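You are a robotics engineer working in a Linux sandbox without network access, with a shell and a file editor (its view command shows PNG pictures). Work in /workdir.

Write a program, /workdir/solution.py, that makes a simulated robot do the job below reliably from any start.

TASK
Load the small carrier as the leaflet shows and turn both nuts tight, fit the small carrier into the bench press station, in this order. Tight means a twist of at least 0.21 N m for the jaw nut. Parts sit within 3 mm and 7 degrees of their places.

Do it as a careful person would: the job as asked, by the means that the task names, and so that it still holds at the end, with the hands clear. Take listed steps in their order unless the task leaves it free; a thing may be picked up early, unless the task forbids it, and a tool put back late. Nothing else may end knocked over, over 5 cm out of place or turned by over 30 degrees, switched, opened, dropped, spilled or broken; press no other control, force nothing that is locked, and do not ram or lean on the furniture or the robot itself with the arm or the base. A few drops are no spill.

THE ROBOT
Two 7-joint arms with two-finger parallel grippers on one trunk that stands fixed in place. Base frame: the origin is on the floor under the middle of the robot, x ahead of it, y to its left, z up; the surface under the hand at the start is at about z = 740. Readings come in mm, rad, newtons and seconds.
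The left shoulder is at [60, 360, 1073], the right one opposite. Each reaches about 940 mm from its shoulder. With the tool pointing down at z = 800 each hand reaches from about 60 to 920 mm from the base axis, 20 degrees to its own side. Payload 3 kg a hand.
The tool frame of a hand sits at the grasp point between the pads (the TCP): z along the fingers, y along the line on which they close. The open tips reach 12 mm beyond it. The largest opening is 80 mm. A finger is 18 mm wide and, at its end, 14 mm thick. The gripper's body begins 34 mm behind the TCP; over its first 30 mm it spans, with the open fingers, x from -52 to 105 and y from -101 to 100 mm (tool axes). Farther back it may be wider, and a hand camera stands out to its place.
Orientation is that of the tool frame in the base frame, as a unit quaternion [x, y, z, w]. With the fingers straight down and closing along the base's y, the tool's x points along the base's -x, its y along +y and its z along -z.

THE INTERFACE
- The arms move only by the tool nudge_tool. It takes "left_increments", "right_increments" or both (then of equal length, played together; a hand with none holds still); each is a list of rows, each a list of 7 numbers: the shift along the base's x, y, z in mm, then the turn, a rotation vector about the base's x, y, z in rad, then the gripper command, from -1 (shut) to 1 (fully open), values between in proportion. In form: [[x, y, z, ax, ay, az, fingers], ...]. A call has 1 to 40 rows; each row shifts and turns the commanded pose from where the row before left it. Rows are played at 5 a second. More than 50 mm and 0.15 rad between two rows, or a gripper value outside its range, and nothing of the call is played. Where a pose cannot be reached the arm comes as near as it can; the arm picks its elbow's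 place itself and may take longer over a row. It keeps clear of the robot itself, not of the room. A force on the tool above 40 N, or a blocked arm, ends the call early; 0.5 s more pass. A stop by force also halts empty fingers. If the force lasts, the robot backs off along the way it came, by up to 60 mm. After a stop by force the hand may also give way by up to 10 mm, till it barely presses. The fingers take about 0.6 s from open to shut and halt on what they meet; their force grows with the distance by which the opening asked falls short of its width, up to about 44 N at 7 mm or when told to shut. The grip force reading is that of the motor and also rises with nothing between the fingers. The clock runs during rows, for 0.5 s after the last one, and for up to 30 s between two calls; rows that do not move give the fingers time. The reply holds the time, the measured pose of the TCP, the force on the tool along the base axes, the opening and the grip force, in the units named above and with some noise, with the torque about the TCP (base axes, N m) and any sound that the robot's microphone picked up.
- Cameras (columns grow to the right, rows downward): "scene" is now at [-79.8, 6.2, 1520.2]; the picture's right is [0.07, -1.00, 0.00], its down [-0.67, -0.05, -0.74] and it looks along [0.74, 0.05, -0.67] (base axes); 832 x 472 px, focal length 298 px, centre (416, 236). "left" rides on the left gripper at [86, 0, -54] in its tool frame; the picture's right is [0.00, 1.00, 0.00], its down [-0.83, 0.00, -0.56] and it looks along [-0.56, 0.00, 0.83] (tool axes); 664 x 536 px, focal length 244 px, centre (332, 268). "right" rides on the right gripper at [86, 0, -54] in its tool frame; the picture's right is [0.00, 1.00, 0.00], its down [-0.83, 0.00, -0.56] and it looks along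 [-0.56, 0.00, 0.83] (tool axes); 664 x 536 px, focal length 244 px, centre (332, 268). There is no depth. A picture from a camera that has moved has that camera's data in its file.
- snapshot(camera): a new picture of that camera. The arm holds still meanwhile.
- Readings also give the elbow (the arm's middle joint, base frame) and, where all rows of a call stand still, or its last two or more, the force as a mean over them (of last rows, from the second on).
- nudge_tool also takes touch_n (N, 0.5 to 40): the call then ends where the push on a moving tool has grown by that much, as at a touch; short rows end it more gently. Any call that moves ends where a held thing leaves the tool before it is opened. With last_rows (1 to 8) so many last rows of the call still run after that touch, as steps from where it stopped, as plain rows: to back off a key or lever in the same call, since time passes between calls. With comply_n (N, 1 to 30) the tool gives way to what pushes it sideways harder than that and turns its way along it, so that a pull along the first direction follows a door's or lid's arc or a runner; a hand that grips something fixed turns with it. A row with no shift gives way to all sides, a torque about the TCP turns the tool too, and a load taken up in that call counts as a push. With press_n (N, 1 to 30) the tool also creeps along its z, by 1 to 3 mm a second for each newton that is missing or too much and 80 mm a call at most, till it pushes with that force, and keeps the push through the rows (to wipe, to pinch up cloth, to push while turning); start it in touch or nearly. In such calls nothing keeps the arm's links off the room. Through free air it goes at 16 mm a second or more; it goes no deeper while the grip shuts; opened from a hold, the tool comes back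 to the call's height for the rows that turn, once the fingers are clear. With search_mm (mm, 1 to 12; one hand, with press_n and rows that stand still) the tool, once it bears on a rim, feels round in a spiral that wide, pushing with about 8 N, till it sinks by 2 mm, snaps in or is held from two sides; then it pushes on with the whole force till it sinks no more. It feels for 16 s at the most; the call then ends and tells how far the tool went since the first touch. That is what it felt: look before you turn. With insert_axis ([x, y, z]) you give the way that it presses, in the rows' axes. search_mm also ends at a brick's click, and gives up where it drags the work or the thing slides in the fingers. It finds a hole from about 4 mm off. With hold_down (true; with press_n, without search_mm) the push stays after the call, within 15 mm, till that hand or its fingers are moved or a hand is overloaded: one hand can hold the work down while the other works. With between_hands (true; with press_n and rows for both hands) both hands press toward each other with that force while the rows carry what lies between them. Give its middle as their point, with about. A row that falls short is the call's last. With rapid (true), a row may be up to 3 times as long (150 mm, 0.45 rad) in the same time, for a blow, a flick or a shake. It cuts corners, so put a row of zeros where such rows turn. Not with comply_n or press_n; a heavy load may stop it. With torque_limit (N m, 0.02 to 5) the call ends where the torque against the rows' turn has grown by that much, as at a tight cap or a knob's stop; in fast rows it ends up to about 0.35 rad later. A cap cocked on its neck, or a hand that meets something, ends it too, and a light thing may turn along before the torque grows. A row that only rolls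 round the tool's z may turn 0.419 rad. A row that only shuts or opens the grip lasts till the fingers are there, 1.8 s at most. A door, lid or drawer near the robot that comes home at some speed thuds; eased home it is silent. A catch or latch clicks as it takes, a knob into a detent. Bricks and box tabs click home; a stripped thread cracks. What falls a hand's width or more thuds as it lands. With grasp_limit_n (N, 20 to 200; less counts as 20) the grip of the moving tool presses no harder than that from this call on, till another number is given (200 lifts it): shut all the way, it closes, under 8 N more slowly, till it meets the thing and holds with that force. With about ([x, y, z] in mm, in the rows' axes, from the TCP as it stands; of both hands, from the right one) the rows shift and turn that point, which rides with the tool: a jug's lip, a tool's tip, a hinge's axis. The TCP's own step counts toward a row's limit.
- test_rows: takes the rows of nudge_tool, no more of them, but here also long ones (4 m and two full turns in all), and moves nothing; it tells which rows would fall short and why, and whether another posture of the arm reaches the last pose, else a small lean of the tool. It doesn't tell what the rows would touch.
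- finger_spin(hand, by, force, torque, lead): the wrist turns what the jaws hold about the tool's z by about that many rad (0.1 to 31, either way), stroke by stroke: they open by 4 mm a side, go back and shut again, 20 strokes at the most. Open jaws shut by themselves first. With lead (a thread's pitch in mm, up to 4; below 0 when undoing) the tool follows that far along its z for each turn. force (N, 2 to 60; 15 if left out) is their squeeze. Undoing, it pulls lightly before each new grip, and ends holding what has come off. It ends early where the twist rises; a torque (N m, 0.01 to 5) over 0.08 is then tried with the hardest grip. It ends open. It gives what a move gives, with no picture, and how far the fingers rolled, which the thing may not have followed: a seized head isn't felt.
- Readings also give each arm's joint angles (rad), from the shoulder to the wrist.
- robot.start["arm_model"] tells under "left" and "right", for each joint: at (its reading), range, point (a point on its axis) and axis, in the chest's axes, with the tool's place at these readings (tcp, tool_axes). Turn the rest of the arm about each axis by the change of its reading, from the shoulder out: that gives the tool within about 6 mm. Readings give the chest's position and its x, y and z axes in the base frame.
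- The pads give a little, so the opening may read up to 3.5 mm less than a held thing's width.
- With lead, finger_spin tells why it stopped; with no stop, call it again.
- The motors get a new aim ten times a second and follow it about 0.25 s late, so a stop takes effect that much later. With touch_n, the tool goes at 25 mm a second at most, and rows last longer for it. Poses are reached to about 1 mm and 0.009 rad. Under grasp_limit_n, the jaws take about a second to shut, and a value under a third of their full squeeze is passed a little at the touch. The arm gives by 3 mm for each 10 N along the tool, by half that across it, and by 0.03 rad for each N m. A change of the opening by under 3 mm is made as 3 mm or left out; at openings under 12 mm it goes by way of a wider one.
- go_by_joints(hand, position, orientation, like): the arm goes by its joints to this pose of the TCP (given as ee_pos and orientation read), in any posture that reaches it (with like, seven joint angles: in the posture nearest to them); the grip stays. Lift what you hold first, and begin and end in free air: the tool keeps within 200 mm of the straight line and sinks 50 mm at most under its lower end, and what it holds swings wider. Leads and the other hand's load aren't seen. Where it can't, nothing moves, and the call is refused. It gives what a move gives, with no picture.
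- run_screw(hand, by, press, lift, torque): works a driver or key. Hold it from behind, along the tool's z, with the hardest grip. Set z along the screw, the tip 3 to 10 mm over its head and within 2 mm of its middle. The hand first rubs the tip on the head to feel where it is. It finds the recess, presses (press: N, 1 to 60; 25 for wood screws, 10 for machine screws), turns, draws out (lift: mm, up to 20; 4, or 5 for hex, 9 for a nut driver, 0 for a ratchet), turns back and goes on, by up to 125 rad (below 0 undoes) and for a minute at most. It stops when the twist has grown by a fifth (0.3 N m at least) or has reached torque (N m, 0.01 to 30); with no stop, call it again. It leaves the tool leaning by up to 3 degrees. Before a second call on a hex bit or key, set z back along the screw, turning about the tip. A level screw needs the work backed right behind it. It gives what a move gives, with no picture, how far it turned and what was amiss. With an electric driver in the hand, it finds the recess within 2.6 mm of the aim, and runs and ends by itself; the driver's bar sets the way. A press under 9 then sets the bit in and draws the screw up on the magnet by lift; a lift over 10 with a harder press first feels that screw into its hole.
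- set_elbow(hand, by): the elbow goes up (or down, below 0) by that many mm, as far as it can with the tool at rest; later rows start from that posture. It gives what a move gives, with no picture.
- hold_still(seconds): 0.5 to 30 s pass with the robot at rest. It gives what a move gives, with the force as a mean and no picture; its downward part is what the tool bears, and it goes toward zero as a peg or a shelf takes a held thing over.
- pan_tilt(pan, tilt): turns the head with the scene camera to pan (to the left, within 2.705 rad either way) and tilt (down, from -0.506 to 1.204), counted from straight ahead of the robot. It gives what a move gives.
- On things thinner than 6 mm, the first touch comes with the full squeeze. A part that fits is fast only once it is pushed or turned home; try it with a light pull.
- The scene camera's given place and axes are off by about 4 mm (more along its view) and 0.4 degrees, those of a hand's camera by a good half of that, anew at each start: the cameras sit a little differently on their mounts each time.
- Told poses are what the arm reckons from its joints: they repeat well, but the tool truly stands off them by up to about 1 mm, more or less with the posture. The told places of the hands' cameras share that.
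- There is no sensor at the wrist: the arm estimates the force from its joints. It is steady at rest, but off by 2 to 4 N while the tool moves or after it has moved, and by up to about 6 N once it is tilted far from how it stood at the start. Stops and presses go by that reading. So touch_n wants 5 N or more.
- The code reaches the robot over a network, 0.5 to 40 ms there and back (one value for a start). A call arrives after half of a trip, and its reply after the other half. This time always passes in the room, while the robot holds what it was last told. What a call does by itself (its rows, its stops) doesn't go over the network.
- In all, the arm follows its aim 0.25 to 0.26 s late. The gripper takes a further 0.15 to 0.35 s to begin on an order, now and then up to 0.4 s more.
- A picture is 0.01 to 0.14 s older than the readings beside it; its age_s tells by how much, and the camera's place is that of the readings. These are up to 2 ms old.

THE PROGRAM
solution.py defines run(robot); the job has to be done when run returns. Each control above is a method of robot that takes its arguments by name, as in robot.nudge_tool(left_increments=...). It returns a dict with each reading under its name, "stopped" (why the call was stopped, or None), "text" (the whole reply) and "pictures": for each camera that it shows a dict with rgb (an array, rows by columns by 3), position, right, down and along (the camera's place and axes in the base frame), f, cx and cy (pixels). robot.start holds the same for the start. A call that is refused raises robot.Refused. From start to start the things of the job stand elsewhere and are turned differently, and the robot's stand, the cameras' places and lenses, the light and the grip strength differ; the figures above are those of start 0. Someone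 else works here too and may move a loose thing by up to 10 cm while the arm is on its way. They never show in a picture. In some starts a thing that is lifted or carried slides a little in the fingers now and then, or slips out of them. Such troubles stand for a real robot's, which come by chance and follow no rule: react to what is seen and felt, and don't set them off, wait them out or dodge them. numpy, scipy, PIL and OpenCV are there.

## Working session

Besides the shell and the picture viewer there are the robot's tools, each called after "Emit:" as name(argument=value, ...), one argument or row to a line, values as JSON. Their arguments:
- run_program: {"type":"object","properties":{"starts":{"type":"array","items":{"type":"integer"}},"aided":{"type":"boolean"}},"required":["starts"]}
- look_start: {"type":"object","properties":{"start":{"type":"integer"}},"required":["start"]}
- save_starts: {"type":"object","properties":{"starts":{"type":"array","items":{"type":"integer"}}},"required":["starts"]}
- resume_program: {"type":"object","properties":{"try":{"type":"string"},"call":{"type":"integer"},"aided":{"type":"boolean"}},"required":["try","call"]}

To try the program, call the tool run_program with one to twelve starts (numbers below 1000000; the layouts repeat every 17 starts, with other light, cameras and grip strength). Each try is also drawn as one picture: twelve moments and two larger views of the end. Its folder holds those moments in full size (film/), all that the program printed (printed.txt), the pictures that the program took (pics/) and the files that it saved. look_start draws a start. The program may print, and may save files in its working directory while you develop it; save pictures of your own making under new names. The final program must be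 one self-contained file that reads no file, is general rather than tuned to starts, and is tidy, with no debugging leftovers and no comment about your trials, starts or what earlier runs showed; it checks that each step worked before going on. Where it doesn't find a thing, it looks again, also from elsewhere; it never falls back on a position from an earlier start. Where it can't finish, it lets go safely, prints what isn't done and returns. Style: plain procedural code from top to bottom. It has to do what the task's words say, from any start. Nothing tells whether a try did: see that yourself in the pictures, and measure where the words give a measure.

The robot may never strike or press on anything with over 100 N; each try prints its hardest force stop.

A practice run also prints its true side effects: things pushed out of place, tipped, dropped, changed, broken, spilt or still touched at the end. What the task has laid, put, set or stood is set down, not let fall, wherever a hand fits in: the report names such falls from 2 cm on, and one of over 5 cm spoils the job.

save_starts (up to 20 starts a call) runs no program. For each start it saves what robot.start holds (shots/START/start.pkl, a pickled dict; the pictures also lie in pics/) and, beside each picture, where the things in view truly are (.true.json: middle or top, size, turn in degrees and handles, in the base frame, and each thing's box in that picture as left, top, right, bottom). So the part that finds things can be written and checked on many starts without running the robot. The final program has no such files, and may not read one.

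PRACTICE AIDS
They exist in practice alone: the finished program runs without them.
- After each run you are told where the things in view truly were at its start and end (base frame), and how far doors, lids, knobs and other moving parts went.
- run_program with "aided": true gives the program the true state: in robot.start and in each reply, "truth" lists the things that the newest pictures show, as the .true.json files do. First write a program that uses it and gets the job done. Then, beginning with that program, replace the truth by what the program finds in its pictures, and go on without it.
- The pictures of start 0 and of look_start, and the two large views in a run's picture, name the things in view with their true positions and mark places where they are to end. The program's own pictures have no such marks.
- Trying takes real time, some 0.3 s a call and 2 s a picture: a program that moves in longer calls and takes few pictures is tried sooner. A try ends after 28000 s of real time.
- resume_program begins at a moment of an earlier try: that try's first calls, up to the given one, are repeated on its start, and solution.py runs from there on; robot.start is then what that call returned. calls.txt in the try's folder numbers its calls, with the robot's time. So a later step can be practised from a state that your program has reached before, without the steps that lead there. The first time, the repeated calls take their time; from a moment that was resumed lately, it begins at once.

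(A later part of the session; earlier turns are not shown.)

Emit:
run_program(
  starts=[58,59,60,61,62,63,64,65,66,67,68,69],
  aided=true,
)

```text
start 58: the program ran to its end; ended at 1543 s after 841 calls; force stops 0; side effects: none; picture: runs/038_start58/film.png
truly, at the start (base frame, mm): small carrier middle [720.0, 102.0, 789.0], turned -118.0 degrees; carrier dowel middle [596.0, 465.0, 757.0], turned -95.0 degrees; side plate middle [654.0, 435.0, 767.0], turned -95.0 degrees; carrier dowel middle [593.0, 420.0, 757.0], turned -95.0 degrees; side plate middle [646.0, 335.0, 767.0], turned -95.0 degrees; nylon pad middle [749.0, 314.0, 758.0], turned -95.0 degrees; finned head middle [760.0, 438.0, 781.0], turned -95.0 degrees; clamp jaw middle [797.0, -175.0, 763.0], turned -102.0 degrees; short guide middle [687.0, -84.0, 764.0], turned -102.0 degrees; guide drift middle [668.0, -170.0, 761.0], turned -102.0 degrees; short guide middle [678.0, -127.0, 764.0], turned -102.0 degrees; guide drift middle [659.0, -213.0, 761.0], turned -102.0 degrees; jaw nut middle [740.0, -122.0, 765.0], turned -102.0 degrees; jaw nut middle [723.0, -200.0, 765.0], turned -102.0 degrees; bench press station top [910.0, 90.0, 770.0], turned -90.0 degrees; jaw board middle [736.0, -162.0, 752.0], turned -102.0 degrees
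truly, at the end (base frame, mm): small carrier middle [911.0, 90.0, 819.0], turned -90.0 degrees; side plate middle [917.0, 90.0, 796.0], turned -90.0 degrees; finned head middle [961.0, 89.0, 817.0], turned -90.0 degrees; clamp jaw middle [961.0, 89.0, 849.0], turned 90.0 degrees; short guide middle [961.0, 107.0, 850.0], turned -90.0 degrees; guide drift middle [961.0, 107.0, 873.0], turned -90.0 degrees; short guide middle [961.0, 71.0, 850.0], turned -90.0 degrees; guide drift middle [961.0, 72.0, 873.0], turned -89.0 degrees; jaw nut middle [961.0, 24.0, 861.0], turned -159.0 degrees; jaw nut middle [960.0, 156.0, 861.0], turned -159.0 degrees; bench press station top [910.0, 90.0, 770.0], turned -90.0 degrees; head board middle [695.0, 381.0, 747.0], turned -95.0 degrees; jaw board middle [737.0, -162.0, 752.0], turned -102.0 degrees
Done: the carrier is loaded, its nuts are tight and it stands in the press.

start 59: the program ran to its end; ended at 951 s after 583 calls; force stops 0; side effects: none; picture: runs/038_start59/film.png
truly, at the start (base frame, mm): small carrier middle [677.0, 41.0, 789.0], turned -93.0 degrees; carrier dowel middle [615.0, 440.0, 757.0], turned -73.0 degrees; side plate middle [679.0, 433.0, 767.0], turned -73.0 degrees; carrier dowel middle [628.0, 397.0, 757.0], turned -73.0 degrees; side plate middle [708.0, 337.0, 767.0], turned -73.0 degrees; nylon pad middle [812.0, 356.0, 758.0], turned -73.0 degrees; finned head middle [776.0, 475.0, 781.0], turned -73.0 degrees; clamp jaw middle [873.0, -209.0, 763.0], turned -112.0 degrees; short guide middle [779.0, -101.0, 764.0], turned -112.0 degrees; guide drift middle [746.0, -183.0, 761.0], turned -112.0 degrees; short guide middle [763.0, -142.0, 764.0], turned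 -112.0 degrees; guide drift middle [730.0, -224.0, 761.0], turned -112.0 degrees; jaw nut middle [825.0, -147.0, 765.0], turned -112.0 degrees; jaw nut middle [796.0, -222.0, 765.0], turned -112.0 degrees; bench press station top [910.0, 90.0, 770.0], turned -90.0 degrees; jaw board middle [815.0, -186.0, 752.0], turned -112.0 degrees
truly, at the end (base frame, mm): small carrier middle [910.0, 90.0, 819.0], turned -90.0 degrees; side plate middle [915.0, 90.0, 796.0], turned -90.0 degrees; finned head middle [960.0, 91.0, 817.0], turned -89.0 degrees; clamp jaw middle [959.0, 91.0, 849.0], turned -90.0 degrees; short guide middle [960.0, 109.0, 850.0], turned -90.0 degrees; guide drift middle [960.0, 109.0, 873.0], turned -90.0 degrees; short guide middle [961.0, 73.0, 850.0], turned -90.0 degrees; guide drift middle [961.0, 73.0, 873.0], turned -90.0 degrees; jaw nut middle [960.0, 24.0, 861.0], turned 179.0 degrees; jaw nut middle [958.0, 156.0, 861.0], turned -97.0 degrees; bench press station top [910.0, 90.0, 770.0], turned -90.0 degrees; head board middle [737.0, 398.0, 747.0], turned -73.0 degrees
Done: the carrier is loaded, its nuts are tight and it stands in the press.

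start 60: the program ran to its end; ended at 841 s after 538 calls; force stops 0; side effects: none; picture: runs/038_start60/film.png
truly, at the start (base frame, mm): small carrier middle [707.0, 99.0, 789.0], turned -114.0 degrees; carrier dowel middle [602.0, 453.0, 757.0], turned -94.0 degrees; side plate middle [660.0, 424.0, 767.0], turned -94.0 degrees; carrier dowel middle [599.0, 408.0, 757.0], turned -94.0 degrees; side plate middle [654.0, 325.0, 767.0], turned -94.0 degrees; nylon pad middle [758.0, 306.0, 758.0], turned -94.0 degrees; finned head middle [766.0, 429.0, 781.0], turned -94.0 degrees; clamp jaw middle [852.0, -150.0, 763.0], turned -85.0 degrees; short guide middle [720.0, -95.0, 764.0], turned -85.0 degrees; guide drift middle [727.0, -182.0, 761.0], turned -85.0 degrees; short guide middle [723.0, -138.0, 764.0], turned -85.0 degrees; guide drift middle [730.0, -226.0, 761.0], turned -85.0 degrees; jaw nut middle [782.0, -116.0, 765.0], turned -85.0 degrees; jaw nut middle [788.0, -195.0, 765.0], turned -85.0 degrees; bench press station top [910.0, 90.0, 770.0], turned -90.0 degrees; jaw board middle [790.0, -155.0, 752.0], turned -85.0 degrees
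truly, at the end (base frame, mm): small carrier middle [909.0, 91.0, 819.0], turned -90.0 degrees; side plate middle [915.0, 90.0, 796.0], turned -90.0 degrees; finned head middle [958.0, 90.0, 817.0], turned -89.0 degrees; clamp jaw middle [958.0, 91.0, 849.0], turned -90.0 degrees; short guide middle [958.0, 108.0, 850.0], turned -89.0 degrees; guide drift middle [958.0, 109.0, 873.0], turned -90.0 degrees; short guide middle [959.0, 73.0, 850.0], turned -90.0 degrees; guide drift middle [959.0, 72.0, 873.0], turned -90.0 degrees; jaw nut middle [959.0, 25.0, 861.0], turned -155.0 degrees; jaw nut middle [958.0, 157.0, 861.0], turned -150.0 degrees; bench press station top [910.0, 90.0, 770.0], turned -90.0 degrees; head board middle [702.0, 371.0, 747.0], turned -94.0 degrees; jaw board middle [790.0, -155.0, 752.0], turned -85.0 degrees
Done: the carrier is loaded, its nuts are tight and it stands in the press.

start 61: the program ran to its end; ended at 830 s after 549 calls; force stops 0; side effects: none; picture: runs/038_start61/film.png
truly, at the start (base frame, mm): small carrier middle [741.0, 85.0, 789.0], turned -81.0 degrees; carrier dowel middle [620.0, 402.0, 757.0], turned -74.0 degrees; side plate middle [685.0, 394.0, 767.0], turned -74.0 degrees; carrier dowel middle [632.0, 359.0, 757.0], turned -74.0 degrees; side plate middle [712.0, 298.0, 767.0], turned -74.0 degrees; nylon pad middle [816.0, 315.0, 758.0], turned -74.0 degrees; finned head middle [782.0, 435.0, 781.0], turned -74.0 degrees; clamp jaw middle [832.0, -148.0, 763.0], turned -87.0 degrees; short guide middle [702.0, -88.0, 764.0], turned -87.0 degrees; guide drift middle [707.0, -176.0, 761.0], turned -87.0 degrees; short guide middle [704.0, -132.0, 764.0], turned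 -87.0 degrees; guide drift middle [709.0, -220.0, 761.0], turned -87.0 degrees; jaw nut middle [763.0, -111.0, 765.0], turned -87.0 degrees; jaw nut middle [767.0, -191.0, 765.0], turned -87.0 degrees; bench press station top [910.0, 90.0, 770.0], turned -90.0 degrees; jaw board middle [770.0, -151.0, 752.0], turned -87.0 degrees
truly, at the end (base frame, mm): small carrier middle [910.0, 89.0, 819.0], turned -90.0 degrees; side plate middle [915.0, 89.0, 796.0], turned -90.0 degrees; finned head middle [960.0, 88.0, 817.0], turned -90.0 degrees; clamp jaw middle [959.0, 89.0, 849.0], turned -90.0 degrees; short guide middle [960.0, 107.0, 850.0], turned -90.0 degrees; guide drift middle [960.0, 107.0, 873.0], turned -90.0 degrees; short guide middle [960.0, 71.0, 850.0], turned -90.0 degrees; guide drift middle [960.0, 71.0, 873.0], turned -90.0 degrees; jaw nut middle [959.0, 23.0, 861.0], turned -141.0 degrees; jaw nut middle [959.0, 155.0, 861.0], turned -147.0 degrees; bench press station top [910.0, 90.0, 770.0], turned -90.0 degrees; head board middle [742.0, 359.0, 747.0], turned -74.0 degrees; jaw board middle [770.0, -151.0, 752.0], turned -87.0 degrees
Done: the carrier is loaded, its nuts are tight and it stands in the press.

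start 62: the program ran to its end; ended at 861 s after 557 calls; force stops 5, the hardest at 48 N; side effects: none; picture: runs/038_start62/film.png
truly, at the start (base frame, mm): small carrier middle [716.0, 66.0, 789.0], turned -93.0 degrees; carrier dowel middle [676.0, 451.0, 757.0], turned -104.0 degrees; side plate middle [728.0, 412.0, 767.0], turned -104.0 degrees; carrier dowel middle [665.0, 408.0, 757.0], turned -104.0 degrees; side plate middle [704.0, 315.0, 767.0], turned -104.0 degrees; nylon pad middle [802.0, 278.0, 758.0], turned -104.0 degrees; finned head middle [833.0, 398.0, 781.0], turned -104.0 degrees; clamp jaw middle [859.0, -196.0, 763.0], turned -110.0 degrees; short guide middle [763.0, -90.0, 764.0], turned -110.0 degrees; guide drift middle [733.0, -173.0, 761.0], turned -110.0 degrees; short guide middle [748.0, -131.0, 764.0], turned -110.0 degrees; guide drift middle [717.0, -214.0, 761.0], turned -110.0 degrees; jaw nut middle [810.0, -135.0, 765.0], turned -110.0 degrees; jaw nut middle [783.0, -210.0, 765.0], turned -110.0 degrees; bench press station top [910.0, 90.0, 770.0], turned -90.0 degrees; head board middle [760.0, 353.0, 747.0], turned -104.0 degrees
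truly, at the end (base frame, mm): small carrier middle [909.0, 91.0, 819.0], turned -90.0 degrees; side plate middle [915.0, 91.0, 796.0], turned -90.0 degrees; nylon pad middle [959.0, 90.0, 786.0], turned -90.0 degrees; finned head middle [959.0, 90.0, 817.0], turned -90.0 degrees; clamp jaw middle [959.0, 91.0, 849.0], turned -90.0 degrees; short guide middle [959.0, 108.0, 850.0], turned -91.0 degrees; guide drift middle [959.0, 108.0, 873.0], turned -90.0 degrees; short guide middle [960.0, 72.0, 850.0], turned -90.0 degrees; guide drift middle [959.0, 73.0, 873.0], turned -90.0 degrees; jaw nut middle [959.0, 25.0, 861.0], turned -153.0 degrees; jaw nut middle [959.0, 157.0, 861.0], turned -136.0 degrees; bench press station top [910.0, 90.0, 770.0], turned -90.0 degrees; head board middle [760.0, 353.0, 747.0], turned -104.0 degrees; jaw board middle [801.0, -174.0, 752.0], turned -110.0 degrees
Done: the carrier is loaded, its nuts are tight and it stands in the press.

start 63: the program ran to its end; ended at 775 s after 522 calls; force stops 0; side effects: none; picture: runs/038_start63/film.png
truly, at the start (base frame, mm): small carrier middle [671.0, 99.0, 789.0], turned -103.0 degrees; carrier dowel middle [620.0, 417.0, 757.0], turned -81.0 degrees; side plate middle [684.0, 402.0, 767.0], turned -81.0 degrees; carrier dowel middle [627.0, 373.0, 757.0], turned -81.0 degrees; side plate middle [698.0, 303.0, 767.0], turned -81.0 degrees; nylon pad middle [804.0, 307.0, 758.0], turned -81.0 degrees; finned head middle [786.0, 429.0, 781.0], turned -81.0 degrees; clamp jaw middle [746.0, -119.0, 763.0], turned -83.0 degrees; short guide middle [612.0, -69.0, 764.0], turned -83.0 degrees; guide drift middle [623.0, -156.0, 761.0], turned -83.0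 degrees; short guide middle [617.0, -112.0, 764.0], turned -83.0 degrees; guide drift middle [628.0, -200.0, 761.0], turned -83.0 degrees; jaw nut middle [675.0, -87.0, 765.0], turned -83.0 degrees; jaw nut middle [684.0, -167.0, 765.0], turned -83.0 degrees; bench press station top [910.0, 90.0, 770.0], turned -90.0 degrees; jaw board middle [685.0, -126.0, 752.0], turned -83.0 degrees
truly, at the end (base frame, mm): small carrier middle [910.0, 89.0, 819.0], turned -90.0 degrees; side plate middle [915.0, 89.0, 796.0], turned -90.0 degrees; finned head middle [959.0, 89.0, 817.0], turned -91.0 degrees; clamp jaw middle [960.0, 90.0, 849.0], turned -90.0 degrees; short guide middle [959.0, 107.0, 850.0], turned -89.0 degrees; guide drift middle [959.0, 107.0, 873.0], turned -89.0 degrees; short guide middle [958.0, 71.0, 850.0], turned -90.0 degrees; guide drift middle [958.0, 71.0, 873.0], turned -89.0 degrees; jaw nut middle [960.0, 23.0, 861.0], turned -160.0 degrees; jaw nut middle [959.0, 155.0, 861.0], turned -153.0 degrees; bench press station top [910.0, 90.0, 770.0], turned -90.0 degrees; head board middle [736.0, 359.0, 747.0], turned -81.0 degrees; jaw board middle [684.0, -126.0, 752.0], turned -83.0 degrees
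Done: the carrier is loaded, its nuts are tight and it stands in the press.

start 64: the program ran to its end; ended at 1069 s after 684 calls; force stops 0; side effects: none; picture: runs/038_start64/film.png
truly, at the start (base frame, mm): small carrier middle [652.0, 48.0, 789.0], turned -86.0 degrees; carrier dowel middle [588.0, 388.0, 757.0], turned -60.0 degrees; side plate middle [653.0, 396.0, 767.0], turned -60.0 degrees; carrier dowel middle [611.0, 349.0, 757.0], turned -60.0 degrees; side plate middle [702.0, 310.0, 767.0], turned -60.0 degrees; nylon pad middle [800.0, 351.0, 758.0], turned -60.0 degrees; finned head middle [738.0, 459.0, 781.0], turned -60.0 degrees; clamp jaw middle [853.0, -175.0, 763.0], turned -87.0 degrees; short guide middle [723.0, -115.0, 764.0], turned -87.0 degrees; guide drift middle [727.0, -203.0, 761.0], turned -87.0 degrees; short guide middle [725.0, -159.0, 764.0], turned -87.0 degrees; guide drift middle [729.0, -247.0, 761.0], turned -87.0 degrees; jaw nut middle [784.0, -139.0, 765.0], turned -87.0 degrees; jaw nut middle [787.0, -218.0, 765.0], turned -87.0 degrees; bench press station top [910.0, 90.0, 770.0], turned -90.0 degrees; jaw board middle [791.0, -178.0, 752.0], turned -87.0 degrees
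truly, at the end (base frame, mm): small carrier middle [910.0, 90.0, 819.0], turned -90.0 degrees; side plate middle [916.0, 90.0, 796.0], turned -90.0 degrees; finned head middle [960.0, 90.0, 817.0], turned -90.0 degrees; clamp jaw middle [960.0, 90.0, 849.0], turned -90.0 degrees; short guide middle [960.0, 108.0, 850.0], turned -89.0 degrees; guide drift middle [960.0, 108.0, 873.0], turned -90.0 degrees; short guide middle [960.0, 72.0, 850.0], turned -88.0 degrees; guide drift middle [960.0, 72.0, 873.0], turned -88.0 degrees; jaw nut middle [960.0, 24.0, 861.0], turned 169.0 degrees; jaw nut middle [959.0, 156.0, 861.0], turned -89.0 degrees; bench press station top [910.0, 90.0, 770.0], turned -90.0 degrees; head board middle [717.0, 375.0, 747.0], turned -60.0 degrees; jaw board middle [791.0, -178.0, 752.0], turned -87.0 degrees
Done: the carrier is loaded, its nuts are tight and it stands in the press.

start 65: the program ran to its end; ended at 830 s after 534 calls; force stops 0; side effects: none; picture: runs/038_start65/film.png
truly, at the start (base frame, mm): small carrier middle [665.0, 57.0, 789.0], turned -98.0 degrees; carrier dowel middle [612.0, 431.0, 757.0], turned -83.0 degrees; side plate middle [674.0, 413.0, 767.0], turned -83.0 degrees; carrier dowel middle [617.0, 386.0, 757.0], turned -83.0 degrees; side plate middle [686.0, 313.0, 767.0], turned -83.0 degrees; nylon pad middle [791.0, 313.0, 758.0], turned -83.0 degrees; finned head middle [777.0, 437.0, 781.0], turned -83.0 degrees; clamp jaw middle [856.0, -164.0, 763.0], turned -75.0 degrees; short guide middle [716.0, -134.0, 764.0], turned -75.0 degrees; guide drift middle [739.0, -219.0, 761.0], turned -75.0 degrees; short guide middle [727.0, -176.0, 764.0], turned -75.0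 degrees; guide drift middle [751.0, -261.0, 761.0], turned -75.0 degrees; jaw nut middle [781.0, -143.0, 765.0], turned -75.0 degrees; jaw nut middle [802.0, -220.0, 765.0], turned -75.0 degrees; bench press station top [910.0, 90.0, 770.0], turned -90.0 degrees; jaw board middle [796.0, -180.0, 752.0], turned -75.0 degrees
truly, at the end (base frame, mm): small carrier middle [590.0, 91.0, 789.0], turned -91.0 degrees; side plate middle [596.0, 91.0, 766.0], turned -91.0 degrees; nylon pad middle [640.0, 90.0, 756.0], turned -91.0 degrees; finned head middle [640.0, 90.0, 787.0], turned -91.0 degrees; clamp jaw middle [639.0, 90.0, 819.0], turned -91.0 degrees; short guide middle [716.0, -134.0, 764.0], turned -75.0 degrees; guide drift middle [739.0, -219.0, 761.0], turned -75.0 degrees; short guide middle [727.0, -176.0, 764.0], turned -75.0 degrees; guide drift middle [751.0, -261.0, 761.0], turned -75.0 degrees; jaw nut middle [638.0, 24.0, 831.0], turned -146.0 degrees; jaw nut middle [640.0, 156.0, 831.0], turned -133.0 degrees; bench press station top [910.0, 90.0, 770.0], turned -90.0 degrees; head board middle [725.0, 368.0, 747.0], turned -83.0 degrees; jaw board middle [796.0, -180.0, 752.0], turned -75.0 degrees
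Stopped: the nuts do not get tight. Not done: tightening the nuts, loading the guides and drifts, fitting into the press.

start 66: the program ran to its end; ended at 865 s after 572 calls; force stops 0; side effects: none; picture: runs/038_start66/film.png
truly, at the start (base frame, mm): small carrier middle [707.0, 98.0, 789.0], turned -102.0 degrees; carrier dowel middle [664.0, 510.0, 757.0], turned -115.0 degrees; side plate middle [707.0, 462.0, 767.0], turned -115.0 degrees; carrier dowel middle [645.0, 470.0, 757.0], turned -115.0 degrees; side plate middle [665.0, 372.0, 767.0], turned -115.0 degrees; nylon pad middle [755.0, 316.0, 758.0], turned -115.0 degrees; finned head middle [808.0, 428.0, 781.0], turned -115.0 degrees; clamp jaw middle [868.0, -174.0, 763.0], turned -99.0 degrees; short guide middle [752.0, -90.0, 764.0], turned -99.0 degrees; guide drift middle [739.0, -177.0, 761.0], turned -99.0 degrees; short guide middle [746.0, -134.0, 764.0], turned -99.0 degrees; guide drift middle [733.0, -221.0, 761.0], turned -99.0 degrees; jaw nut middle [808.0, -125.0, 765.0], turned -99.0 degrees; jaw nut middle [796.0, -204.0, 765.0], turned -99.0 degrees; bench press station top [910.0, 90.0, 770.0], turned -90.0 degrees; head board middle [727.0, 398.0, 747.0], turned -115.0 degrees
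truly, at the end (base frame, mm): small carrier middle [910.0, 90.0, 819.0], turned -90.0 degrees; side plate middle [916.0, 90.0, 796.0], turned -90.0 degrees; finned head middle [960.0, 90.0, 817.0], turned -90.0 degrees; clamp jaw middle [960.0, 90.0, 849.0], turned -90.0 degrees; short guide middle [960.0, 108.0, 850.0], turned -90.0 degrees; guide drift middle [960.0, 108.0, 873.0], turned -90.0 degrees; short guide middle [960.0, 72.0, 850.0], turned -90.0 degrees; guide drift middle [960.0, 72.0, 873.0], turned -90.0 degrees; jaw nut middle [960.0, 24.0, 861.0], turned 177.0 degrees; jaw nut middle [960.0, 156.0, 861.0], turned -128.0 degrees; bench press station top [910.0, 90.0, 770.0], turned -90.0 degrees; head board middle [727.0, 398.0, 747.0], turned -115.0 degrees
Done: the carrier is loaded, its nuts are tight and it stands in the press.

start 67: the program ran to its end; ended at 1286 s after 727 calls; force stops 4, the hardest at 44 N; side effects: none; picture: runs/038_start67/film.png
truly, at the start (base frame, mm): small carrier middle [724.0, 79.0, 789.0], turned -106.0 degrees; carrier dowel middle [668.0, 429.0, 757.0], turned -87.0 degrees; side plate middle [729.0, 407.0, 767.0], turned -87.0 degrees; carrier dowel middle [670.0, 384.0, 757.0], turned -87.0 degrees; side plate middle [733.0, 307.0, 767.0], turned -87.0 degrees; nylon pad middle [839.0, 300.0, 758.0], turned -87.0 degrees; finned head middle [833.0, 424.0, 781.0], turned -87.0 degrees; clamp jaw middle [851.0, -208.0, 763.0], turned -92.0 degrees; short guide middle [727.0, -136.0, 764.0], turned -92.0 degrees; guide drift middle [723.0, -224.0, 761.0], turned -92.0 degrees; short guide middle [725.0, -180.0, 764.0], turned -92.0 degrees; guide drift middle [721.0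, -268.0, 761.0], turned -92.0 degrees; jaw nut middle [786.0, -165.0, 765.0], turned -92.0 degrees; jaw nut middle [782.0, -245.0, 765.0], turned -92.0 degrees; bench press station top [910.0, 90.0, 770.0], turned -90.0 degrees; jaw board middle [789.0, -205.0, 752.0], turned -92.0 degrees
truly, at the end (base frame, mm): small carrier middle [890.0, 89.0, 819.0], turned -90.0 degrees; side plate middle [895.0, 89.0, 796.0], turned -90.0 degrees; finned head middle [940.0, 89.0, 817.0], turned -90.0 degrees; clamp jaw middle [940.0, 89.0, 849.0], turned -90.0 degrees; jaw nut middle [939.0, 23.0, 861.0], turned 162.0 degrees; jaw nut middle [939.0, 155.0, 861.0], turned -90.0 degrees; bench press station top [910.0, 90.0, 770.0], turned -90.0 degrees; head board middle [776.0, 359.0, 747.0], turned -87.0 degrees; jaw board middle [789.0, -205.0, 752.0], turned -92.0 degrees
Stopped: the carrier was not found. Not done: fitting into the press.

start 68: the program ran to its end; ended at 820 s after 526 calls; force stops 0; side effects: none; picture: runs/038_start68/film.png
truly, at the start (base frame, mm): small carrier middle [701.0, 57.0, 789.0], turned -58.0 degrees; carrier dowel middle [657.0, 482.0, 757.0], turned -95.0 degrees; side plate middle [715.0, 452.0, 767.0], turned -95.0 degrees; carrier dowel middle [654.0, 437.0, 757.0], turned -95.0 degrees; side plate middle [707.0, 352.0, 767.0], turned -95.0 degrees; nylon pad middle [811.0, 332.0, 758.0], turned -95.0 degrees; finned head middle [821.0, 455.0, 781.0], turned -95.0 degrees; clamp jaw middle [803.0, -202.0, 763.0], turned -89.0 degrees; short guide middle [675.0, -137.0, 764.0], turned -89.0 degrees; guide drift middle [676.0, -225.0, 761.0], turned -89.0 degrees; short guide middle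 [675.0, -181.0, 764.0], turned -89.0 degrees; guide drift middle [676.0, -269.0, 761.0], turned -89.0 degrees; jaw nut middle [735.0, -163.0, 765.0], turned -89.0 degrees; jaw nut middle [736.0, -243.0, 765.0], turned -89.0 degrees; bench press station top [910.0, 90.0, 770.0], turned -90.0 degrees; jaw board middle [741.0, -203.0, 752.0], turned -89.0 degrees
truly, at the end (base frame, mm): small carrier middle [911.0, 90.0, 819.0], turned -90.0 degrees; side plate middle [916.0, 90.0, 796.0], turned -90.0 degrees; finned head middle [960.0, 90.0, 817.0], turned -90.0 degrees; clamp jaw middle [960.0, 91.0, 849.0], turned -90.0 degrees; short guide middle [960.0, 108.0, 850.0], turned -90.0 degrees; guide drift middle [959.0, 108.0, 873.0], turned -89.0 degrees; short guide middle [960.0, 72.0, 850.0], turned -90.0 degrees; guide drift middle [959.0, 72.0, 873.0], turned -89.0 degrees; jaw nut middle [960.0, 24.0, 861.0], turned -133.0 degrees; jaw nut middle [960.0, 156.0, 861.0], turned -171.0 degrees; bench press station top [910.0, 90.0, 770.0], turned -90.0 degrees; head board middle [756.0, 398.0, 747.0], turned -95.0 degrees; jaw board middle [741.0, -203.0, 752.0], turned -89.0 degrees
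Done: the carrier is loaded, its nuts are tight and it stands in the press.

start 69: the program ran to its end; ended at 777 s after 509 calls; force stops 0; side effects: none; picture: runs/038_start69/film.png
truly, at the start (base frame, mm): small carrier middle [653.0, 122.0, 789.0], turned -89.0 degrees; carrier dowel middle [652.0, 483.0, 757.0], turned -105.0 degrees; side plate middle [703.0, 444.0, 767.0], turned -105.0 degrees; carrier dowel middle [640.0, 440.0, 757.0], turned -105.0 degrees; side plate middle [678.0, 347.0, 767.0], turned -105.0 degrees; nylon pad middle [777.0, 309.0, 758.0], turned -105.0 degrees; finned head middle [808.0, 429.0, 781.0], turned -105.0 degrees; clamp jaw middle [769.0, -145.0, 763.0], turned -107.0 degrees; short guide middle [667.0, -44.0, 764.0], turned -107.0 degrees; guide drift middle [641.0, -128.0, 761.0], turned -107.0 degrees; short guide middle [654.0, -86.0, 764.0], turned -107.0 degrees; guide drift middle [628.0, -170.0, 761.0], turned -107.0 degrees; jaw nut middle [717.0, -87.0, 765.0], turned -107.0 degrees; jaw nut middle [693.0, -163.0, 765.0], turned -107.0 degrees; bench press station top [910.0, 90.0, 770.0], turned -90.0 degrees; jaw board middle [710.0, -127.0, 752.0], turned -107.0 degrees
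truly, at the end (base frame, mm): small carrier middle [909.0, 90.0, 819.0], turned -90.0 degrees; side plate middle [915.0, 90.0, 796.0], turned -90.0 degrees; finned head middle [959.0, 90.0, 817.0], turned -90.0 degrees; clamp jaw middle [959.0, 90.0, 849.0], turned -90.0 degrees; short guide middle [959.0, 108.0, 850.0], turned -90.0 degrees; guide drift middle [958.0, 108.0, 873.0], turned -90.0 degrees; short guide middle [959.0, 72.0, 850.0], turned -90.0 degrees; guide drift middle [958.0, 72.0, 873.0], turned -90.0 degrees; jaw nut middle [958.0, 24.0, 861.0], turned 113.0 degrees; jaw nut middle [958.0, 156.0, 862.0], turned -32.0 degrees; bench press station top [910.0, 90.0, 770.0], turned -90.0 degrees; head board middle [734.0, 384.0, 747.0], turned -105.0 degrees; jaw board middle [710.0, -127.0, 752.0], turned -107.0 degrees
Done: the carrier is loaded, its nuts are tight and it stands in the press.
```

```bash
cd /workdir; ./pl.sh 038_start65 | sed -n '/== tighten_nuts/,$p' | cut -c1-170 | grep -v "follow_carrier" | head -150
```

```text
 316.3 c221 == tighten_nuts
 316.3 c221 == slide_carrier
 328.3 c227 l take_hold {'touch_n': 8} [488.6 93.3 768.3] F [-1.7, 1.1, 1.5] Tz -0.03 w 60.1 0.1
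 330.2 c228 l take_hold {} [488.3 93.4 767.7] F [-1.8, -0.9, -0.5] Tz 0.21 w 41.9 22.6
 330.2 c228 == run_down left nut
 341.1 c233 r around_nut {'touch_n': 8} [639.6 158.8 845.9] F [0.0, -2.7, -0.4] Tz -0.03 w 46.9 0.0
 342.1 c235 #235 around_nut nut (640.1 158.1 832.3 y179.9 t0.0) share 0.86 | true-est [-0.1 -1.1] z [831.0, 846.0] yaw 0.0 tilt 0
 353.9 c242 #242 around_nut nut (640.1 158.0 831.2 y-0.3 t0.0) share 0.84 | true-est [-0.1 -1. ] z [830.0, 845.0] yaw 60.0 tilt 0
 365.9 c248 #248 around_nut nut (640.0 158.0 830.4 y-0.3 t0.0) share 0.90 | true-est [-0. -1.] z [829.0, 844.0] yaw 120.0 tilt 0
 377.6 c255 #255 around_nut nut (640.3 157.7 829.2 y-0.5 t0.0) share 0.87 | true-est [-0.3 -0.7] z [828.0, 843.0] yaw 180.0 tilt 0
 389.5 c261 #261 around_nut nut (640.0 157.5 827.9 y-0.4 t0.0) share 0.88 | true-est [-0. -0.5] z [827.0, 842.0] yaw 240.0 tilt 0
 401.0 c267 #267 around_nut nut (640.2 157.7 827.0 y-0.4 t0.0) share 0.83 | true-est [-0.2 -0.7] z [826.0, 841.0] yaw -60.0 tilt 0
 412.1 c273 #273 around_nut nut (640.6 157.8 826.2 y-0.3 t0.0) share 0.84 | true-est [-0.6 -0.8] z [825.0, 840.0] yaw 1.0 tilt 0
 424.0 c280 #280 around_nut nut (640.3 157.9 824.9 y-0.2 t0.0) share 0.86 | true-est [-0.3 -0.9] z [824.0, 839.0] yaw 61.0 tilt 0
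 424.0 c280 == run_down right nut
 430.6 c285 r around_nut {'touch_n': 8} [639.1 25.2 846.2] F [-2.4, -2.4, -1.2] Tz 0.11 w 47.2 0.1
 431.6 c287 #287 around_nut nut (639.3 25.8 832.2 y179.9 t0.0) share 0.88 | true-est [-0.3 -0.8] z [831.0, 846.0] yaw 0.0 tilt 0
 443.6 c294 #294 around_nut nut (639.7 26.3 831.2 y-0.2 t0.0) share 0.86 | true-est [-0.7 -0.3] z [830.0, 845.0] yaw 61.0 tilt 0
 455.8 c301 #301 around_nut nut (639.7 26.4 830.2 y-0.0 t0.0) share 0.86 | true-est [-0.7 -1.4] z [829.0, 844.0] yaw 121.0 tilt 0
 468.4 c308 #308 around_nut nut (639.6 26.1 829.0 y-0.3 t0.0) share 0.88 | true-est [-0.6 -1.1] z [828.0, 843.0] yaw 182.0 tilt 0
 480.1 c314 #314 around_nut nut (639.8 26.1 828.1 y-0.3 t0.0) share 0.83 | true-est [-0.8 -1.1] z [827.0, 842.0] yaw 242.0 tilt 0
 492.1 c321 #321 around_nut nut (639.7 26.1 827.1 y-0.3 t0.0) share 0.90 | true-est [-0.7 -1.1] z [826.0, 841.0] yaw -58.0 tilt 0
 504.0 c327 #327 around_nut nut (639.6 26.2 825.9 y-0.3 t0.0) share 0.88 | true-est [-0.6 -1.2] z [825.0, 840.0] yaw 2.0 tilt 0
 515.6 c333 #333 around_nut nut (639.8 25.9 824.8 y-0.3 t0.0) share 0.82 | true-est [-0.8 -0.9] z [824.0, 839.0] yaw 62.0 tilt 0
 515.6 c333 == tighten right nut
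 518.1 c336 #336 around_nut nut (639.9 25.9 824.9 y-0.4 t0.0) share 0.86 | true-est [-0.9 -0.9] z [824.0, 839.0] yaw 62.0 tilt 0
 520.5 c337 r tighten {} [639.6 25.7 839.1] F [-0.3, -1.8, -1.2] Tz -0.15 w 28.7 22.7
 525.7 c338 r tighten {'torque_limit': 0.28} [639.6 25.2 838.9] F [-0.7, 0.2, -1.8] Tz 0.06 w 28.7 23.0 STOP the torque grew by the amount asked; the com
 526.4 c339 r tighten {} [639.6 25.2 838.9] F [-1.9, -2.3, -1.3] Tz 0.34 w 28.7 23.4
 527.1 c340 r tighten {} [639.6 25.2 838.9] F [-2.4, -0.7, -1.1] Tz 0.19 w 28.7 22.9
 527.8 c341 r tighten {} [639.5 25.1 838.9] F [-2.0, -1.0, -0.9] Tz 0.2 w 28.7 22.9
 528.5 c342 r tighten {} [639.5 25.2 838.9] F [-1.9, -2.6, -1.3] Tz 0.16 w 28.7 23.1
 529.3 c343 r tighten {} [639.5 25.1 838.9] F [-3.2, -0.9, -0.4] Tz 0.17 w 28.7 23.5
 530.0 c344 r tighten {} [639.4 25.1 838.9] F [-1.9, -1.4, -0.7] Tz 0.22 w 28.7 22.7
 531.3 c345 r tighten {} [639.4 25.1 838.9] F [-1.0, -0.3, -1.3] Tz -0.03 w 46.9 0.1
 531.3 c345 == tighten left nut
 539.6 c350 r around_nut {'touch_n': 8} [640. 157.4 840.2] F [-0.3, -1.7, 1.0] Tz 0.12 w 46.9 0.0
 540.6 c352 #352 around_nut nut (640.7 157.7 824.9 y-0.2 t0.0) share 0.88 | true-est [-0.7 -0.7] z [824.0, 839.0] yaw 61.0 tilt 0
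 543.1 c353 r tighten {} [640.2 157.3 840.4] F [-0.9, -2.2, 3.9] Tz 0.09 w 29.0 23.5
 546.1 c354 r tighten {'torque_limit': 0.28} [639.7 157.7 839.8] F [-1.0, -1.6, 1.4] Tz -0.05 w 28.7 22.7 STOP the torque grew by the amount asked; the com
 546.8 c355 r tighten {} [639.7 157.7 839.8] F [-0.5, -0.9, 0.6] Tz 0.46 w 28.4 23.2
 547.5 c356 r tighten {} [639.7 157.8 839.8] F [1.0, -0.8, 0.4] Tz 0.49 w 28.7 23.2
 548.2 c357 r tighten {} [639.7 157.9 839.8] F [-0.5, -1.2, 0.8] Tz 0.47 w 28.7 22.6
 548.9 c358 r tighten {} [639.7 157.9 839.8] F [1.4, 0.0, -0.8] Tz 0.34 w 28.7 22.5
 549.6 c359 r tighten {} [639.6 158.2 839.6] F [0.5, -1.0, -1.1] Tz 0.33 w 28.7 22.2
 550.3 c360 r tighten {} [639.7 158.3 839.6] F [-0.2, -1.4, -1.2] Tz 0.43 w 28.7 23.4
 551.6 c361 r tighten {} [639.7 158.3 839.6] F [-1.3, -1.8, -1.0] Tz 0.09 w 46.5 0.0
 551.6 c361 == tighten right nut
 559.5 c366 r around_nut {'touch_n': 8} [639. 25.7 840.1] F [-0.6, -0.8, -0.2] Tz 0.09 w 46.5 0.0
 560.5 c368 #368 around_nut nut (639.5 25.7 824.6 y-0.3 t0.0) share 0.90 | true-est [-0.5 -0.7] z [824.0, 839.0] yaw -52.0 tilt 0
 563.1 c369 r tighten {} [639.2 25.6 840.2] F [0.6, -1.0, -0.2] Tz 0.14 w 28.7 22.8
 574.4 c370 r tighten {'torque_limit': 0.28} [638.7 25.7 840.4] F [-2.6, -3.7, 0.9] Tz 0.18 w 29.4 23.1
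 575.7 c371 r tighten {} [638.7 25.7 840.5] F [-1.2, -2.1, -0.6] Tz 0.11 w 47.2 0.1
 575.7 c371 == tighten left nut
 588.3 c376 r around_nut {'touch_n': 8} [639.7 156.7 840. ] F [-0.9, -0.2, -0.2] Tz 0.06 w 47.2 0.0
 589.3 c378 #378 around_nut nut (640.6 157.4 824.7 y-0.5 t0.0) share 0.87 | true-est [-0.6 -0.4] z [824.0, 839.0] yaw -35.0 tilt 0
 592.0 c380 r tighten {} [640.5 157.8 839.3] F [-0.3, -0.7, -1.7] Tz 0.13 w 29.4 22.7
 603.3 c381 r tighten {'torque_limit': 0.28} [640.6 156.8 839.9] F [-2.4, -5.5, -1.9] Tz 0.0 w 29.0 23.9
 604.9 c382 r tighten {} [640.6 156.8 840. ] F [-0.9, -1.7, -2.2] Tz -0.12 w 47.2 0.1
 604.9 c382 == tighten right nut
 617.1 c387 r around_nut {'touch_n': 8} [638.7 25.9 839.7] F [0.0, -2.2, -0.6] Tz 0.17 w 47.2 0.2
 618.1 c389 #389 around_nut nut (639.1 25.4 824.6 y-0.5 t0.0) share 0.85 | true-est [-0.1 -0.4] z [824.0, 839.0] yaw -53.0 tilt 0
 620.1 c390 r tighten {} [638.9 25.4 839.8] F [-0.4, -1.4, -1.0] Tz 0.25 w 28.7 22.9
 628.6 c391 r tighten {'torque_limit': 0.28} [638.6 25.1 840.2] F [-0.8, -0.9, -2.4] Tz 0.11 w 29.0 23.2
 629.9 c392 r tighten {} [638.7 25.8 840.1] F [0.1, -0.9, -2.7] Tz -0.03 w 47.2 0.1
 629.9 c392 == tighten left nut
 642.7 c397 r around_nut {'touch_n': 8} [640.4 157. 839.3] F [-1.5, -1.1, -1.3] Tz 0.09 w 47.2 0.0
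 643.7 c399 #399 around_nut nut (640.5 157.3 824.7 y-0.5 t0.0) share 0.88 | true-est [-0.5 -1.3] z [824.0, 839.0] yaw -40.0 tilt 0
 646.4 c400 r tighten {} [640.4 156.9 839.4] F [-1.2, -0.7, -1.2] Tz 0.18 w 29.0 23.1
 648.2 c401 r tighten {'torque_limit': 0.28} [640.3 156.9 839.7] F [-2.4, -0.9, -2.0] Tz -0.07 w 28.7 23.0 STOP the torque grew by the amount asked; the com
 648.9 c402 r tighten {} [640.2 156.9 839.7] F [-0.3, -1.4, -2.3] Tz 0.24 w 28.7 23.1
 649.6 c403 r tighten {} [640.2 156.9 839.7] F [-1.4, -1.1, -1.4] Tz 0.2 w 29.0 22.9
 650.3 c404 r tighten {} [640.2 156.9 839.7] F [-1.2, -0.9, -1.4] Tz 0.3 w 29.0 22.8
 651.0 c405 r tighten {} [640.2 156.9 839.8] F [0.4, -0.4, -1.2] Tz 0.21 w 29.0 23.0
 651.8 c406 r tighten {} [640.2 156.9 839.8] F [-0.2, -0.2, -1.7] Tz 0.05 w 29.0 23.4
 652.5 c407 r tighten {} [640.2 156.9 839.8] F [-0.8, -1.4, -2.4] Tz -0.09 w 28.7 22.7
 653.8 c408 r tighten {} [640.2 156.9 839.8] F [-0.7, -1.2, -2.4] Tz 0.0 w 46.9 0.0
 653.8 c408 == tighten right nut
 660.0 c413 r around_nut {'touch_n': 8} [638.3 25.6 839.6] F [-0.2, -0.7, -0.7] Tz 0.05 w 46.9 0.1
 661.0 c415 #415 around_nut nut (638.9 25.4 824.5 y-0.5 t0.0) share 0.91 | true-est [-0.9 -1.4] z [824.0, 839.0] yaw -54.0 tilt 0
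 663.1 c416 r tighten {} [638.6 25.3 839.4] F [-0.5, -0.8, -1.2] Tz 0.01 w 28.7 22.4
 663.9 c417 r tighten {'torque_limit': 0.28} [638.6 25.3 839.4] F [0.3, -0.6, -1.3] Tz 0.16 w 29.0 22.3 STOP the torque grew by the amount asked; the com
 664.6 c418 r tighten {} [638.6 25.2 839.3] F [-0.7, -0.7, -0.5] Tz 0.21 w 29.0 22.4
 665.3 c419 r tighten {} [638.5 25.2 839.3] F [0.2, -0.4, -0.9] Tz 0.12 w 29.0 22.5
 666.0 c420 r tighten {} [638.6 25.2 839.3] F [-0.1, -2.7, -0.9] Tz 0.03 w 29.4 23.2
 666.8 c421 r tighten {} [638.6 25.1 839.3] F [-0.2, -1.0, -1.2] Tz 0.01 w 29.0 22.8
 667.5 c422 r tighten {} [638.7 25.1 839.3] F [-0.2, -1.6, -0.9] Tz 0.0 w 29.0 22.7
 668.2 c423 r tighten {} [638.7 25.1 839.4] F [0.1, -2.3, -0.9] Tz 0.0 w 28.7 23.4
 669.5 c424 r tighten {} [638.7 25.2 839.4] F [-0.1, -1.7, -1.0] Tz 0.0 w 46.5 0.0
 669.5 c424 == tighten left nut
 675.9 c429 r around_nut {'touch_n': 8} [641. 157.3 840. ] F [-0.5, -2.0, -0.9] Tz -0.06 w 46.5 0.2
 676.9 c431 #431 around_nut nut (640.6 157.1 824.8 y-0.6 t0.0) share 0.89 | true-est [-0.6 -1.1] z [824.0, 839.0] yaw -40.0 tilt 0
 679.3 c432 r tighten {} [640.9 157.6 840. ] F [-1.4, -1.3, -1.0] Tz -0.05 w 29.0 22.8
 681.1 c433 r tighten {'torque_limit': 0.28} [641.5 157.5 840.1] F [-0.7, 1.9, -1.8] Tz 0.04 w 28.7 23.0 STOP the torque grew by the amount asked; the com
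 681.8 c434 r tighten {} [641.5 157.4 840.1] F [-1.2, -0.2, -2.8] Tz 0.22 w 28.7 23.0
 682.5 c435 r tighten {} [641.5 157.4 840.1] F [0.6, -2.2, -2.8] Tz 0.23 w 29.0 23.4
 683.2 c436 r tighten {} [641.5 157.3 840.1] F [0.7, -2.8, -2.7] Tz 0.15 w 29.0 23.4
 683.9 c437 r tighten {} [641.2 157.2 839.9] F [1.3, -1.8, -1.2] Tz 0.02 w 29.0 22.7
 684.6 c438 r tighten {} [641.2 157.1 839.9] F [0.7, -1.8, -1.1] Tz -0.01 w 29.0 23.1
 685.3 c439 r tighten {} [641.3 157. 839.9] F [-0.2, -1.9, -2.0] Tz 0.04 w 28.7 22.9
 686.6 c440 r tighten {} [641.4 157. 839.9] F [-0.2, -1.5, -2.1] Tz 0.01 w 46.9 0.1
 686.6 c440 == tighten right nut
 693.0 c445 r around_nut {'touch_n': 8} [638.2 25.5 839. ] F [0.4, -1.8, -1.3] Tz 0.11 w 46.9 0.1
 694.0 c447 #447 around_nut nut (638.8 25.3 824.7 y-0.6 t0.0) share 0.89 | true-est [-0.8 -1.3] z [824.0, 839.0] yaw -54.0 tilt 0
 696.8 c449 r tighten {} [638.8 24.8 839.1] F [-0.3, -1.6, -1.5] Tz 0.02 w 28.7 22.8
 697.6 c450 r tighten {'torque_limit': 0.28} [638.8 24.8 839.2] F [-1.1, -1.2, -0.5] Tz 0.05 w 29.0 23.3 STOP the torque grew by the amount asked; the com
 698.3 c451 r tighten {} [638.8 24.7 839.3] F [-1.2, -1.3, -0.7] Tz 0.09 w 29.0 22.8
 699.0 c452 r tighten {} [638.8 24.8 839.4] F [-0.7, -1.0, -0.7] Tz 0.11 w 29.0 23.0
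 699.7 c453 r tighten {} [638.8 24.8 839.4] F [-1.3, -1.7, 0.1] Tz 0.11 w 29.4 22.7
 700.5 c454 r tighten {} [638.8 24.8 839.4] F [-0.5, -2.0, -1.1] Tz 0.07 w 29.0 23.0
 701.2 c455 r tighten {} [638.8 24.8 839.4] F [-0.1, -1.8, -0.7] Tz 0.02 w 29.0 23.2
 701.9 c456 r tighten {} [638.9 24.8 839.4] F [-0.4, -0.9, -0.9] Tz 0.16 w 28.7 22.6
 703.0 c457 r tighten {} [638.9 24.8 839.4] F [-0.2, -1.3, -0.9] Tz 0.03 w 46.5 0.0
 703.0 c457 == tighten left nut
 709.3 c462 r around_nut {'touch_n': 8} [640.5 156.8 840.8] F [0.3, -0.5, -2.1] Tz 0.14 w 46.5 0.0
 710.3 c464 #464 around_nut nut (640.4 157.2 824.6 y-0.5 t0.0) share 0.86 | true-est [-0.4 -1.2] z [824.0, 839.0] yaw -41.0 tilt 0
 712.9 c466 r tighten {} [640.4 157.4 839.5] F [0.4, 1.3, -1.9] Tz 0.17 w 29.0 22.7
 722.2 c467 r tighten {'torque_limit': 0.28} [640. 157. 839.7] F [0.8, -1.4, -0.8] Tz -0.03 w 29.4 22.8
 723.5 c468 r tighten {} [640. 157. 838.6] F [-0.6, -1.4, -0.3] Tz -0.07 w 47.2 0.0
 723.5 c468 == tighten right nut
 736.0 c473 r around_nut {'touch_n': 8} [639. 24.5 839. ] F [0.0, -0.7, 0.2] Tz 0.23 w 47.2 0.1
 737.0 c475 #475 around_nut nut (639.0 25.1 824.4 y-0.5 t0.0) share 0.89 | true-est [-1. -1.1] z [824.0, 839.0] yaw -55.0 tilt 0
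 739.4 c476 r tighten {} [638.8 24.7 839.1] F [-2.4, 0.1, -0.8] Tz 0.18 w 28.7 23.0
 748.7 c477 r tighten {'torque_limit': 0.28} [639. 23.9 840.1] F [-2.2, -3.7, -1.6] Tz 0.22 w 29.0 23.2
 750.0 c478 r tighten {} [639.2 25. 839.8] F [-1.0, -1.4, -1.6] Tz 0.09 w 47.2 0.0
 750.0 c478 == tighten left nut
 762.6 c483 r around_nut {'touch_n': 8} [640.8 156.4 839.5] F [-0.4, -1.2, 0.3] Tz 0.16 w 47.2 0.1
 763.6 c485 #485 around_nut nut (640.6 157.1 824.6 y-0.6 t0.0) share 0.88 | true-est [-0.6 -1.1] z [824.0, 839.0] yaw -42.0 tilt 0
 765.7 c486 r tighten {} [640.4 156.8 839.1] F [0.9, -1.6, -1.1] Tz 0.12 w 29.0 23.1
 768.8 c487 r tighten {'torque_limit': 0.28} [640.7 156.8 839.5] F [-1.2, -2.6, -1.0] Tz 0.23 w 28.7 23.4 STOP the torque grew by the amount asked; the com
 769.5 c488 r tighten {} [640.5 156.7 839.6] F [-0.9, -1.9, 0.6] Tz 0.37 w 29.0 22.7
 770.2 c489 r tighten {} [640.7 156.7 839.6] F [0.0, -0.7, -0.7] Tz 0.36 w 29.0 23.2
 770.9 c490 r tighten {} [640.7 156.7 839.6] F [-1.7, -0.7, 0.6] Tz 0.38 w 29.4 23.3
 771.6 c491 r tighten {} [640.6 156.7 839.6] F [-1.2, -0.6, -1.5] Tz 0.29 w 29.0 22.9
 772.4 c492 r tighten {} [640.5 156.7 839.6] F [-2.2, -1.6, -0.5] Tz 0.12 w 29.0 22.8
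 773.1 c493 r tighten {} [640.7 156.5 839.6] F [-1.1, -0.6, 0.7] Tz 0.07 w 28.7 22.7
 774.4 c494 r tighten {} [640.7 156.5 839.6] F [-1.6, -1.0, 0.7] Tz 0.05 w 46.9 0.0
 774.4 c494 == tighten right nut
 781.7 c499 r around_nut {'touch_n': 8} [638.7 24.9 839.1] F [-0.9, -1.4, -1.2] Tz 0.0 w 46.9 0.1
 782.7 c501 #501 around_nut nut (638.7 24.6 824.8 y-0.6 t0.0) share 0.83 | true-est [-0.7 -0.6] z [824.0, 839.0] yaw -55.0 tilt 0
 785.1 c502 r tighten {} [638.7 24.8 839.3] F [-0.3, -1.8, -0.7] Tz 0.06 w 28.7 23.0
 787.1 c503 r tighten {'torque_limit': 0.28} [639.1 24.7 839.7] F [-1.3, 0.1, -1.1] Tz 0.22 w 28.7 22.5 STOP the torque grew by the amount asked; the com
 787.8 c504 r tighten {} [639.1 24.6 839.7] F [-0.4, -1.0, -1.5] Tz 0.43 w 28.7 23.0
 788.5 c505 r tighten {} [639.1 24.5 839.7] F [-0.5, -0.9, -2.0] Tz 0.27 w 29.0 22.8
 789.2 c506 r tighten {} [639.2 24.5 839.7] F [-2.4, -1.3, -1.9] Tz 0.25 w 29.0 22.9
 790.0 c507 r tighten {} [639.2 24.4 839.7] F [-0.8, -1.9, -1.5] Tz 0.29 w 29.0 23.2
 790.7 c508 r tighten {} [639.2 24.3 839.7] F [-2.5, -2.5, -1.0] Tz 0.25 w 29.0 23.3
 791.4 c509 r tighten {} [639.3 24.2 839.7] F [-1.9, -1.0, -0.6] Tz 0.14 w 28.7 23.3
 793.1 c510 r tighten {} [639.4 24.2 839.7] F [-2.0, -1.0, -0.7] Tz 0.16 w 46.9 0.0
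 793.1 c510 == tighten left nut
```

```bash
cd /workdir && ./pl.sh 038_start67 -s | cut -c1-200 | tail -40; echo; ./pl.sh 038_start62 -s | cut -c1-200 | tail -30
```

```text
 209.2 c151 == draw_closer right
 958.4 c592 == nose_onto_bed
1002.6 c613 == push_home
1028.9 c627 == push_home
1038.6 c630 l push_home {'touch_n': 8} [793.8 88.8 838.7] F [-0.3, -1.8, -0.5] Tz 0.29 w 52.2 0.0 STOP the force on the tool passed its limit at 43
1045.8 c636 == push_home
1067.5 c650 == push_home
1084.0 c659 == push_home
1101.3 c668 == push_home
1118.3 c677 == push_home
1135.4 c686 == push_home
Stopped: the carrier was not found. Not done: fitting into the press.
Traceback (most recent call last):
RuntimeError: the carrier was not found
1258.0 c722 == wind_up

 216.3 c156 == draw_closer right
 760.5 c507 == nose_onto_bed
 805.0 c528 == push_home
 831.3 c542 == push_home
Done: the carrier is loaded, its nuts are tight and it stands in the press.
```

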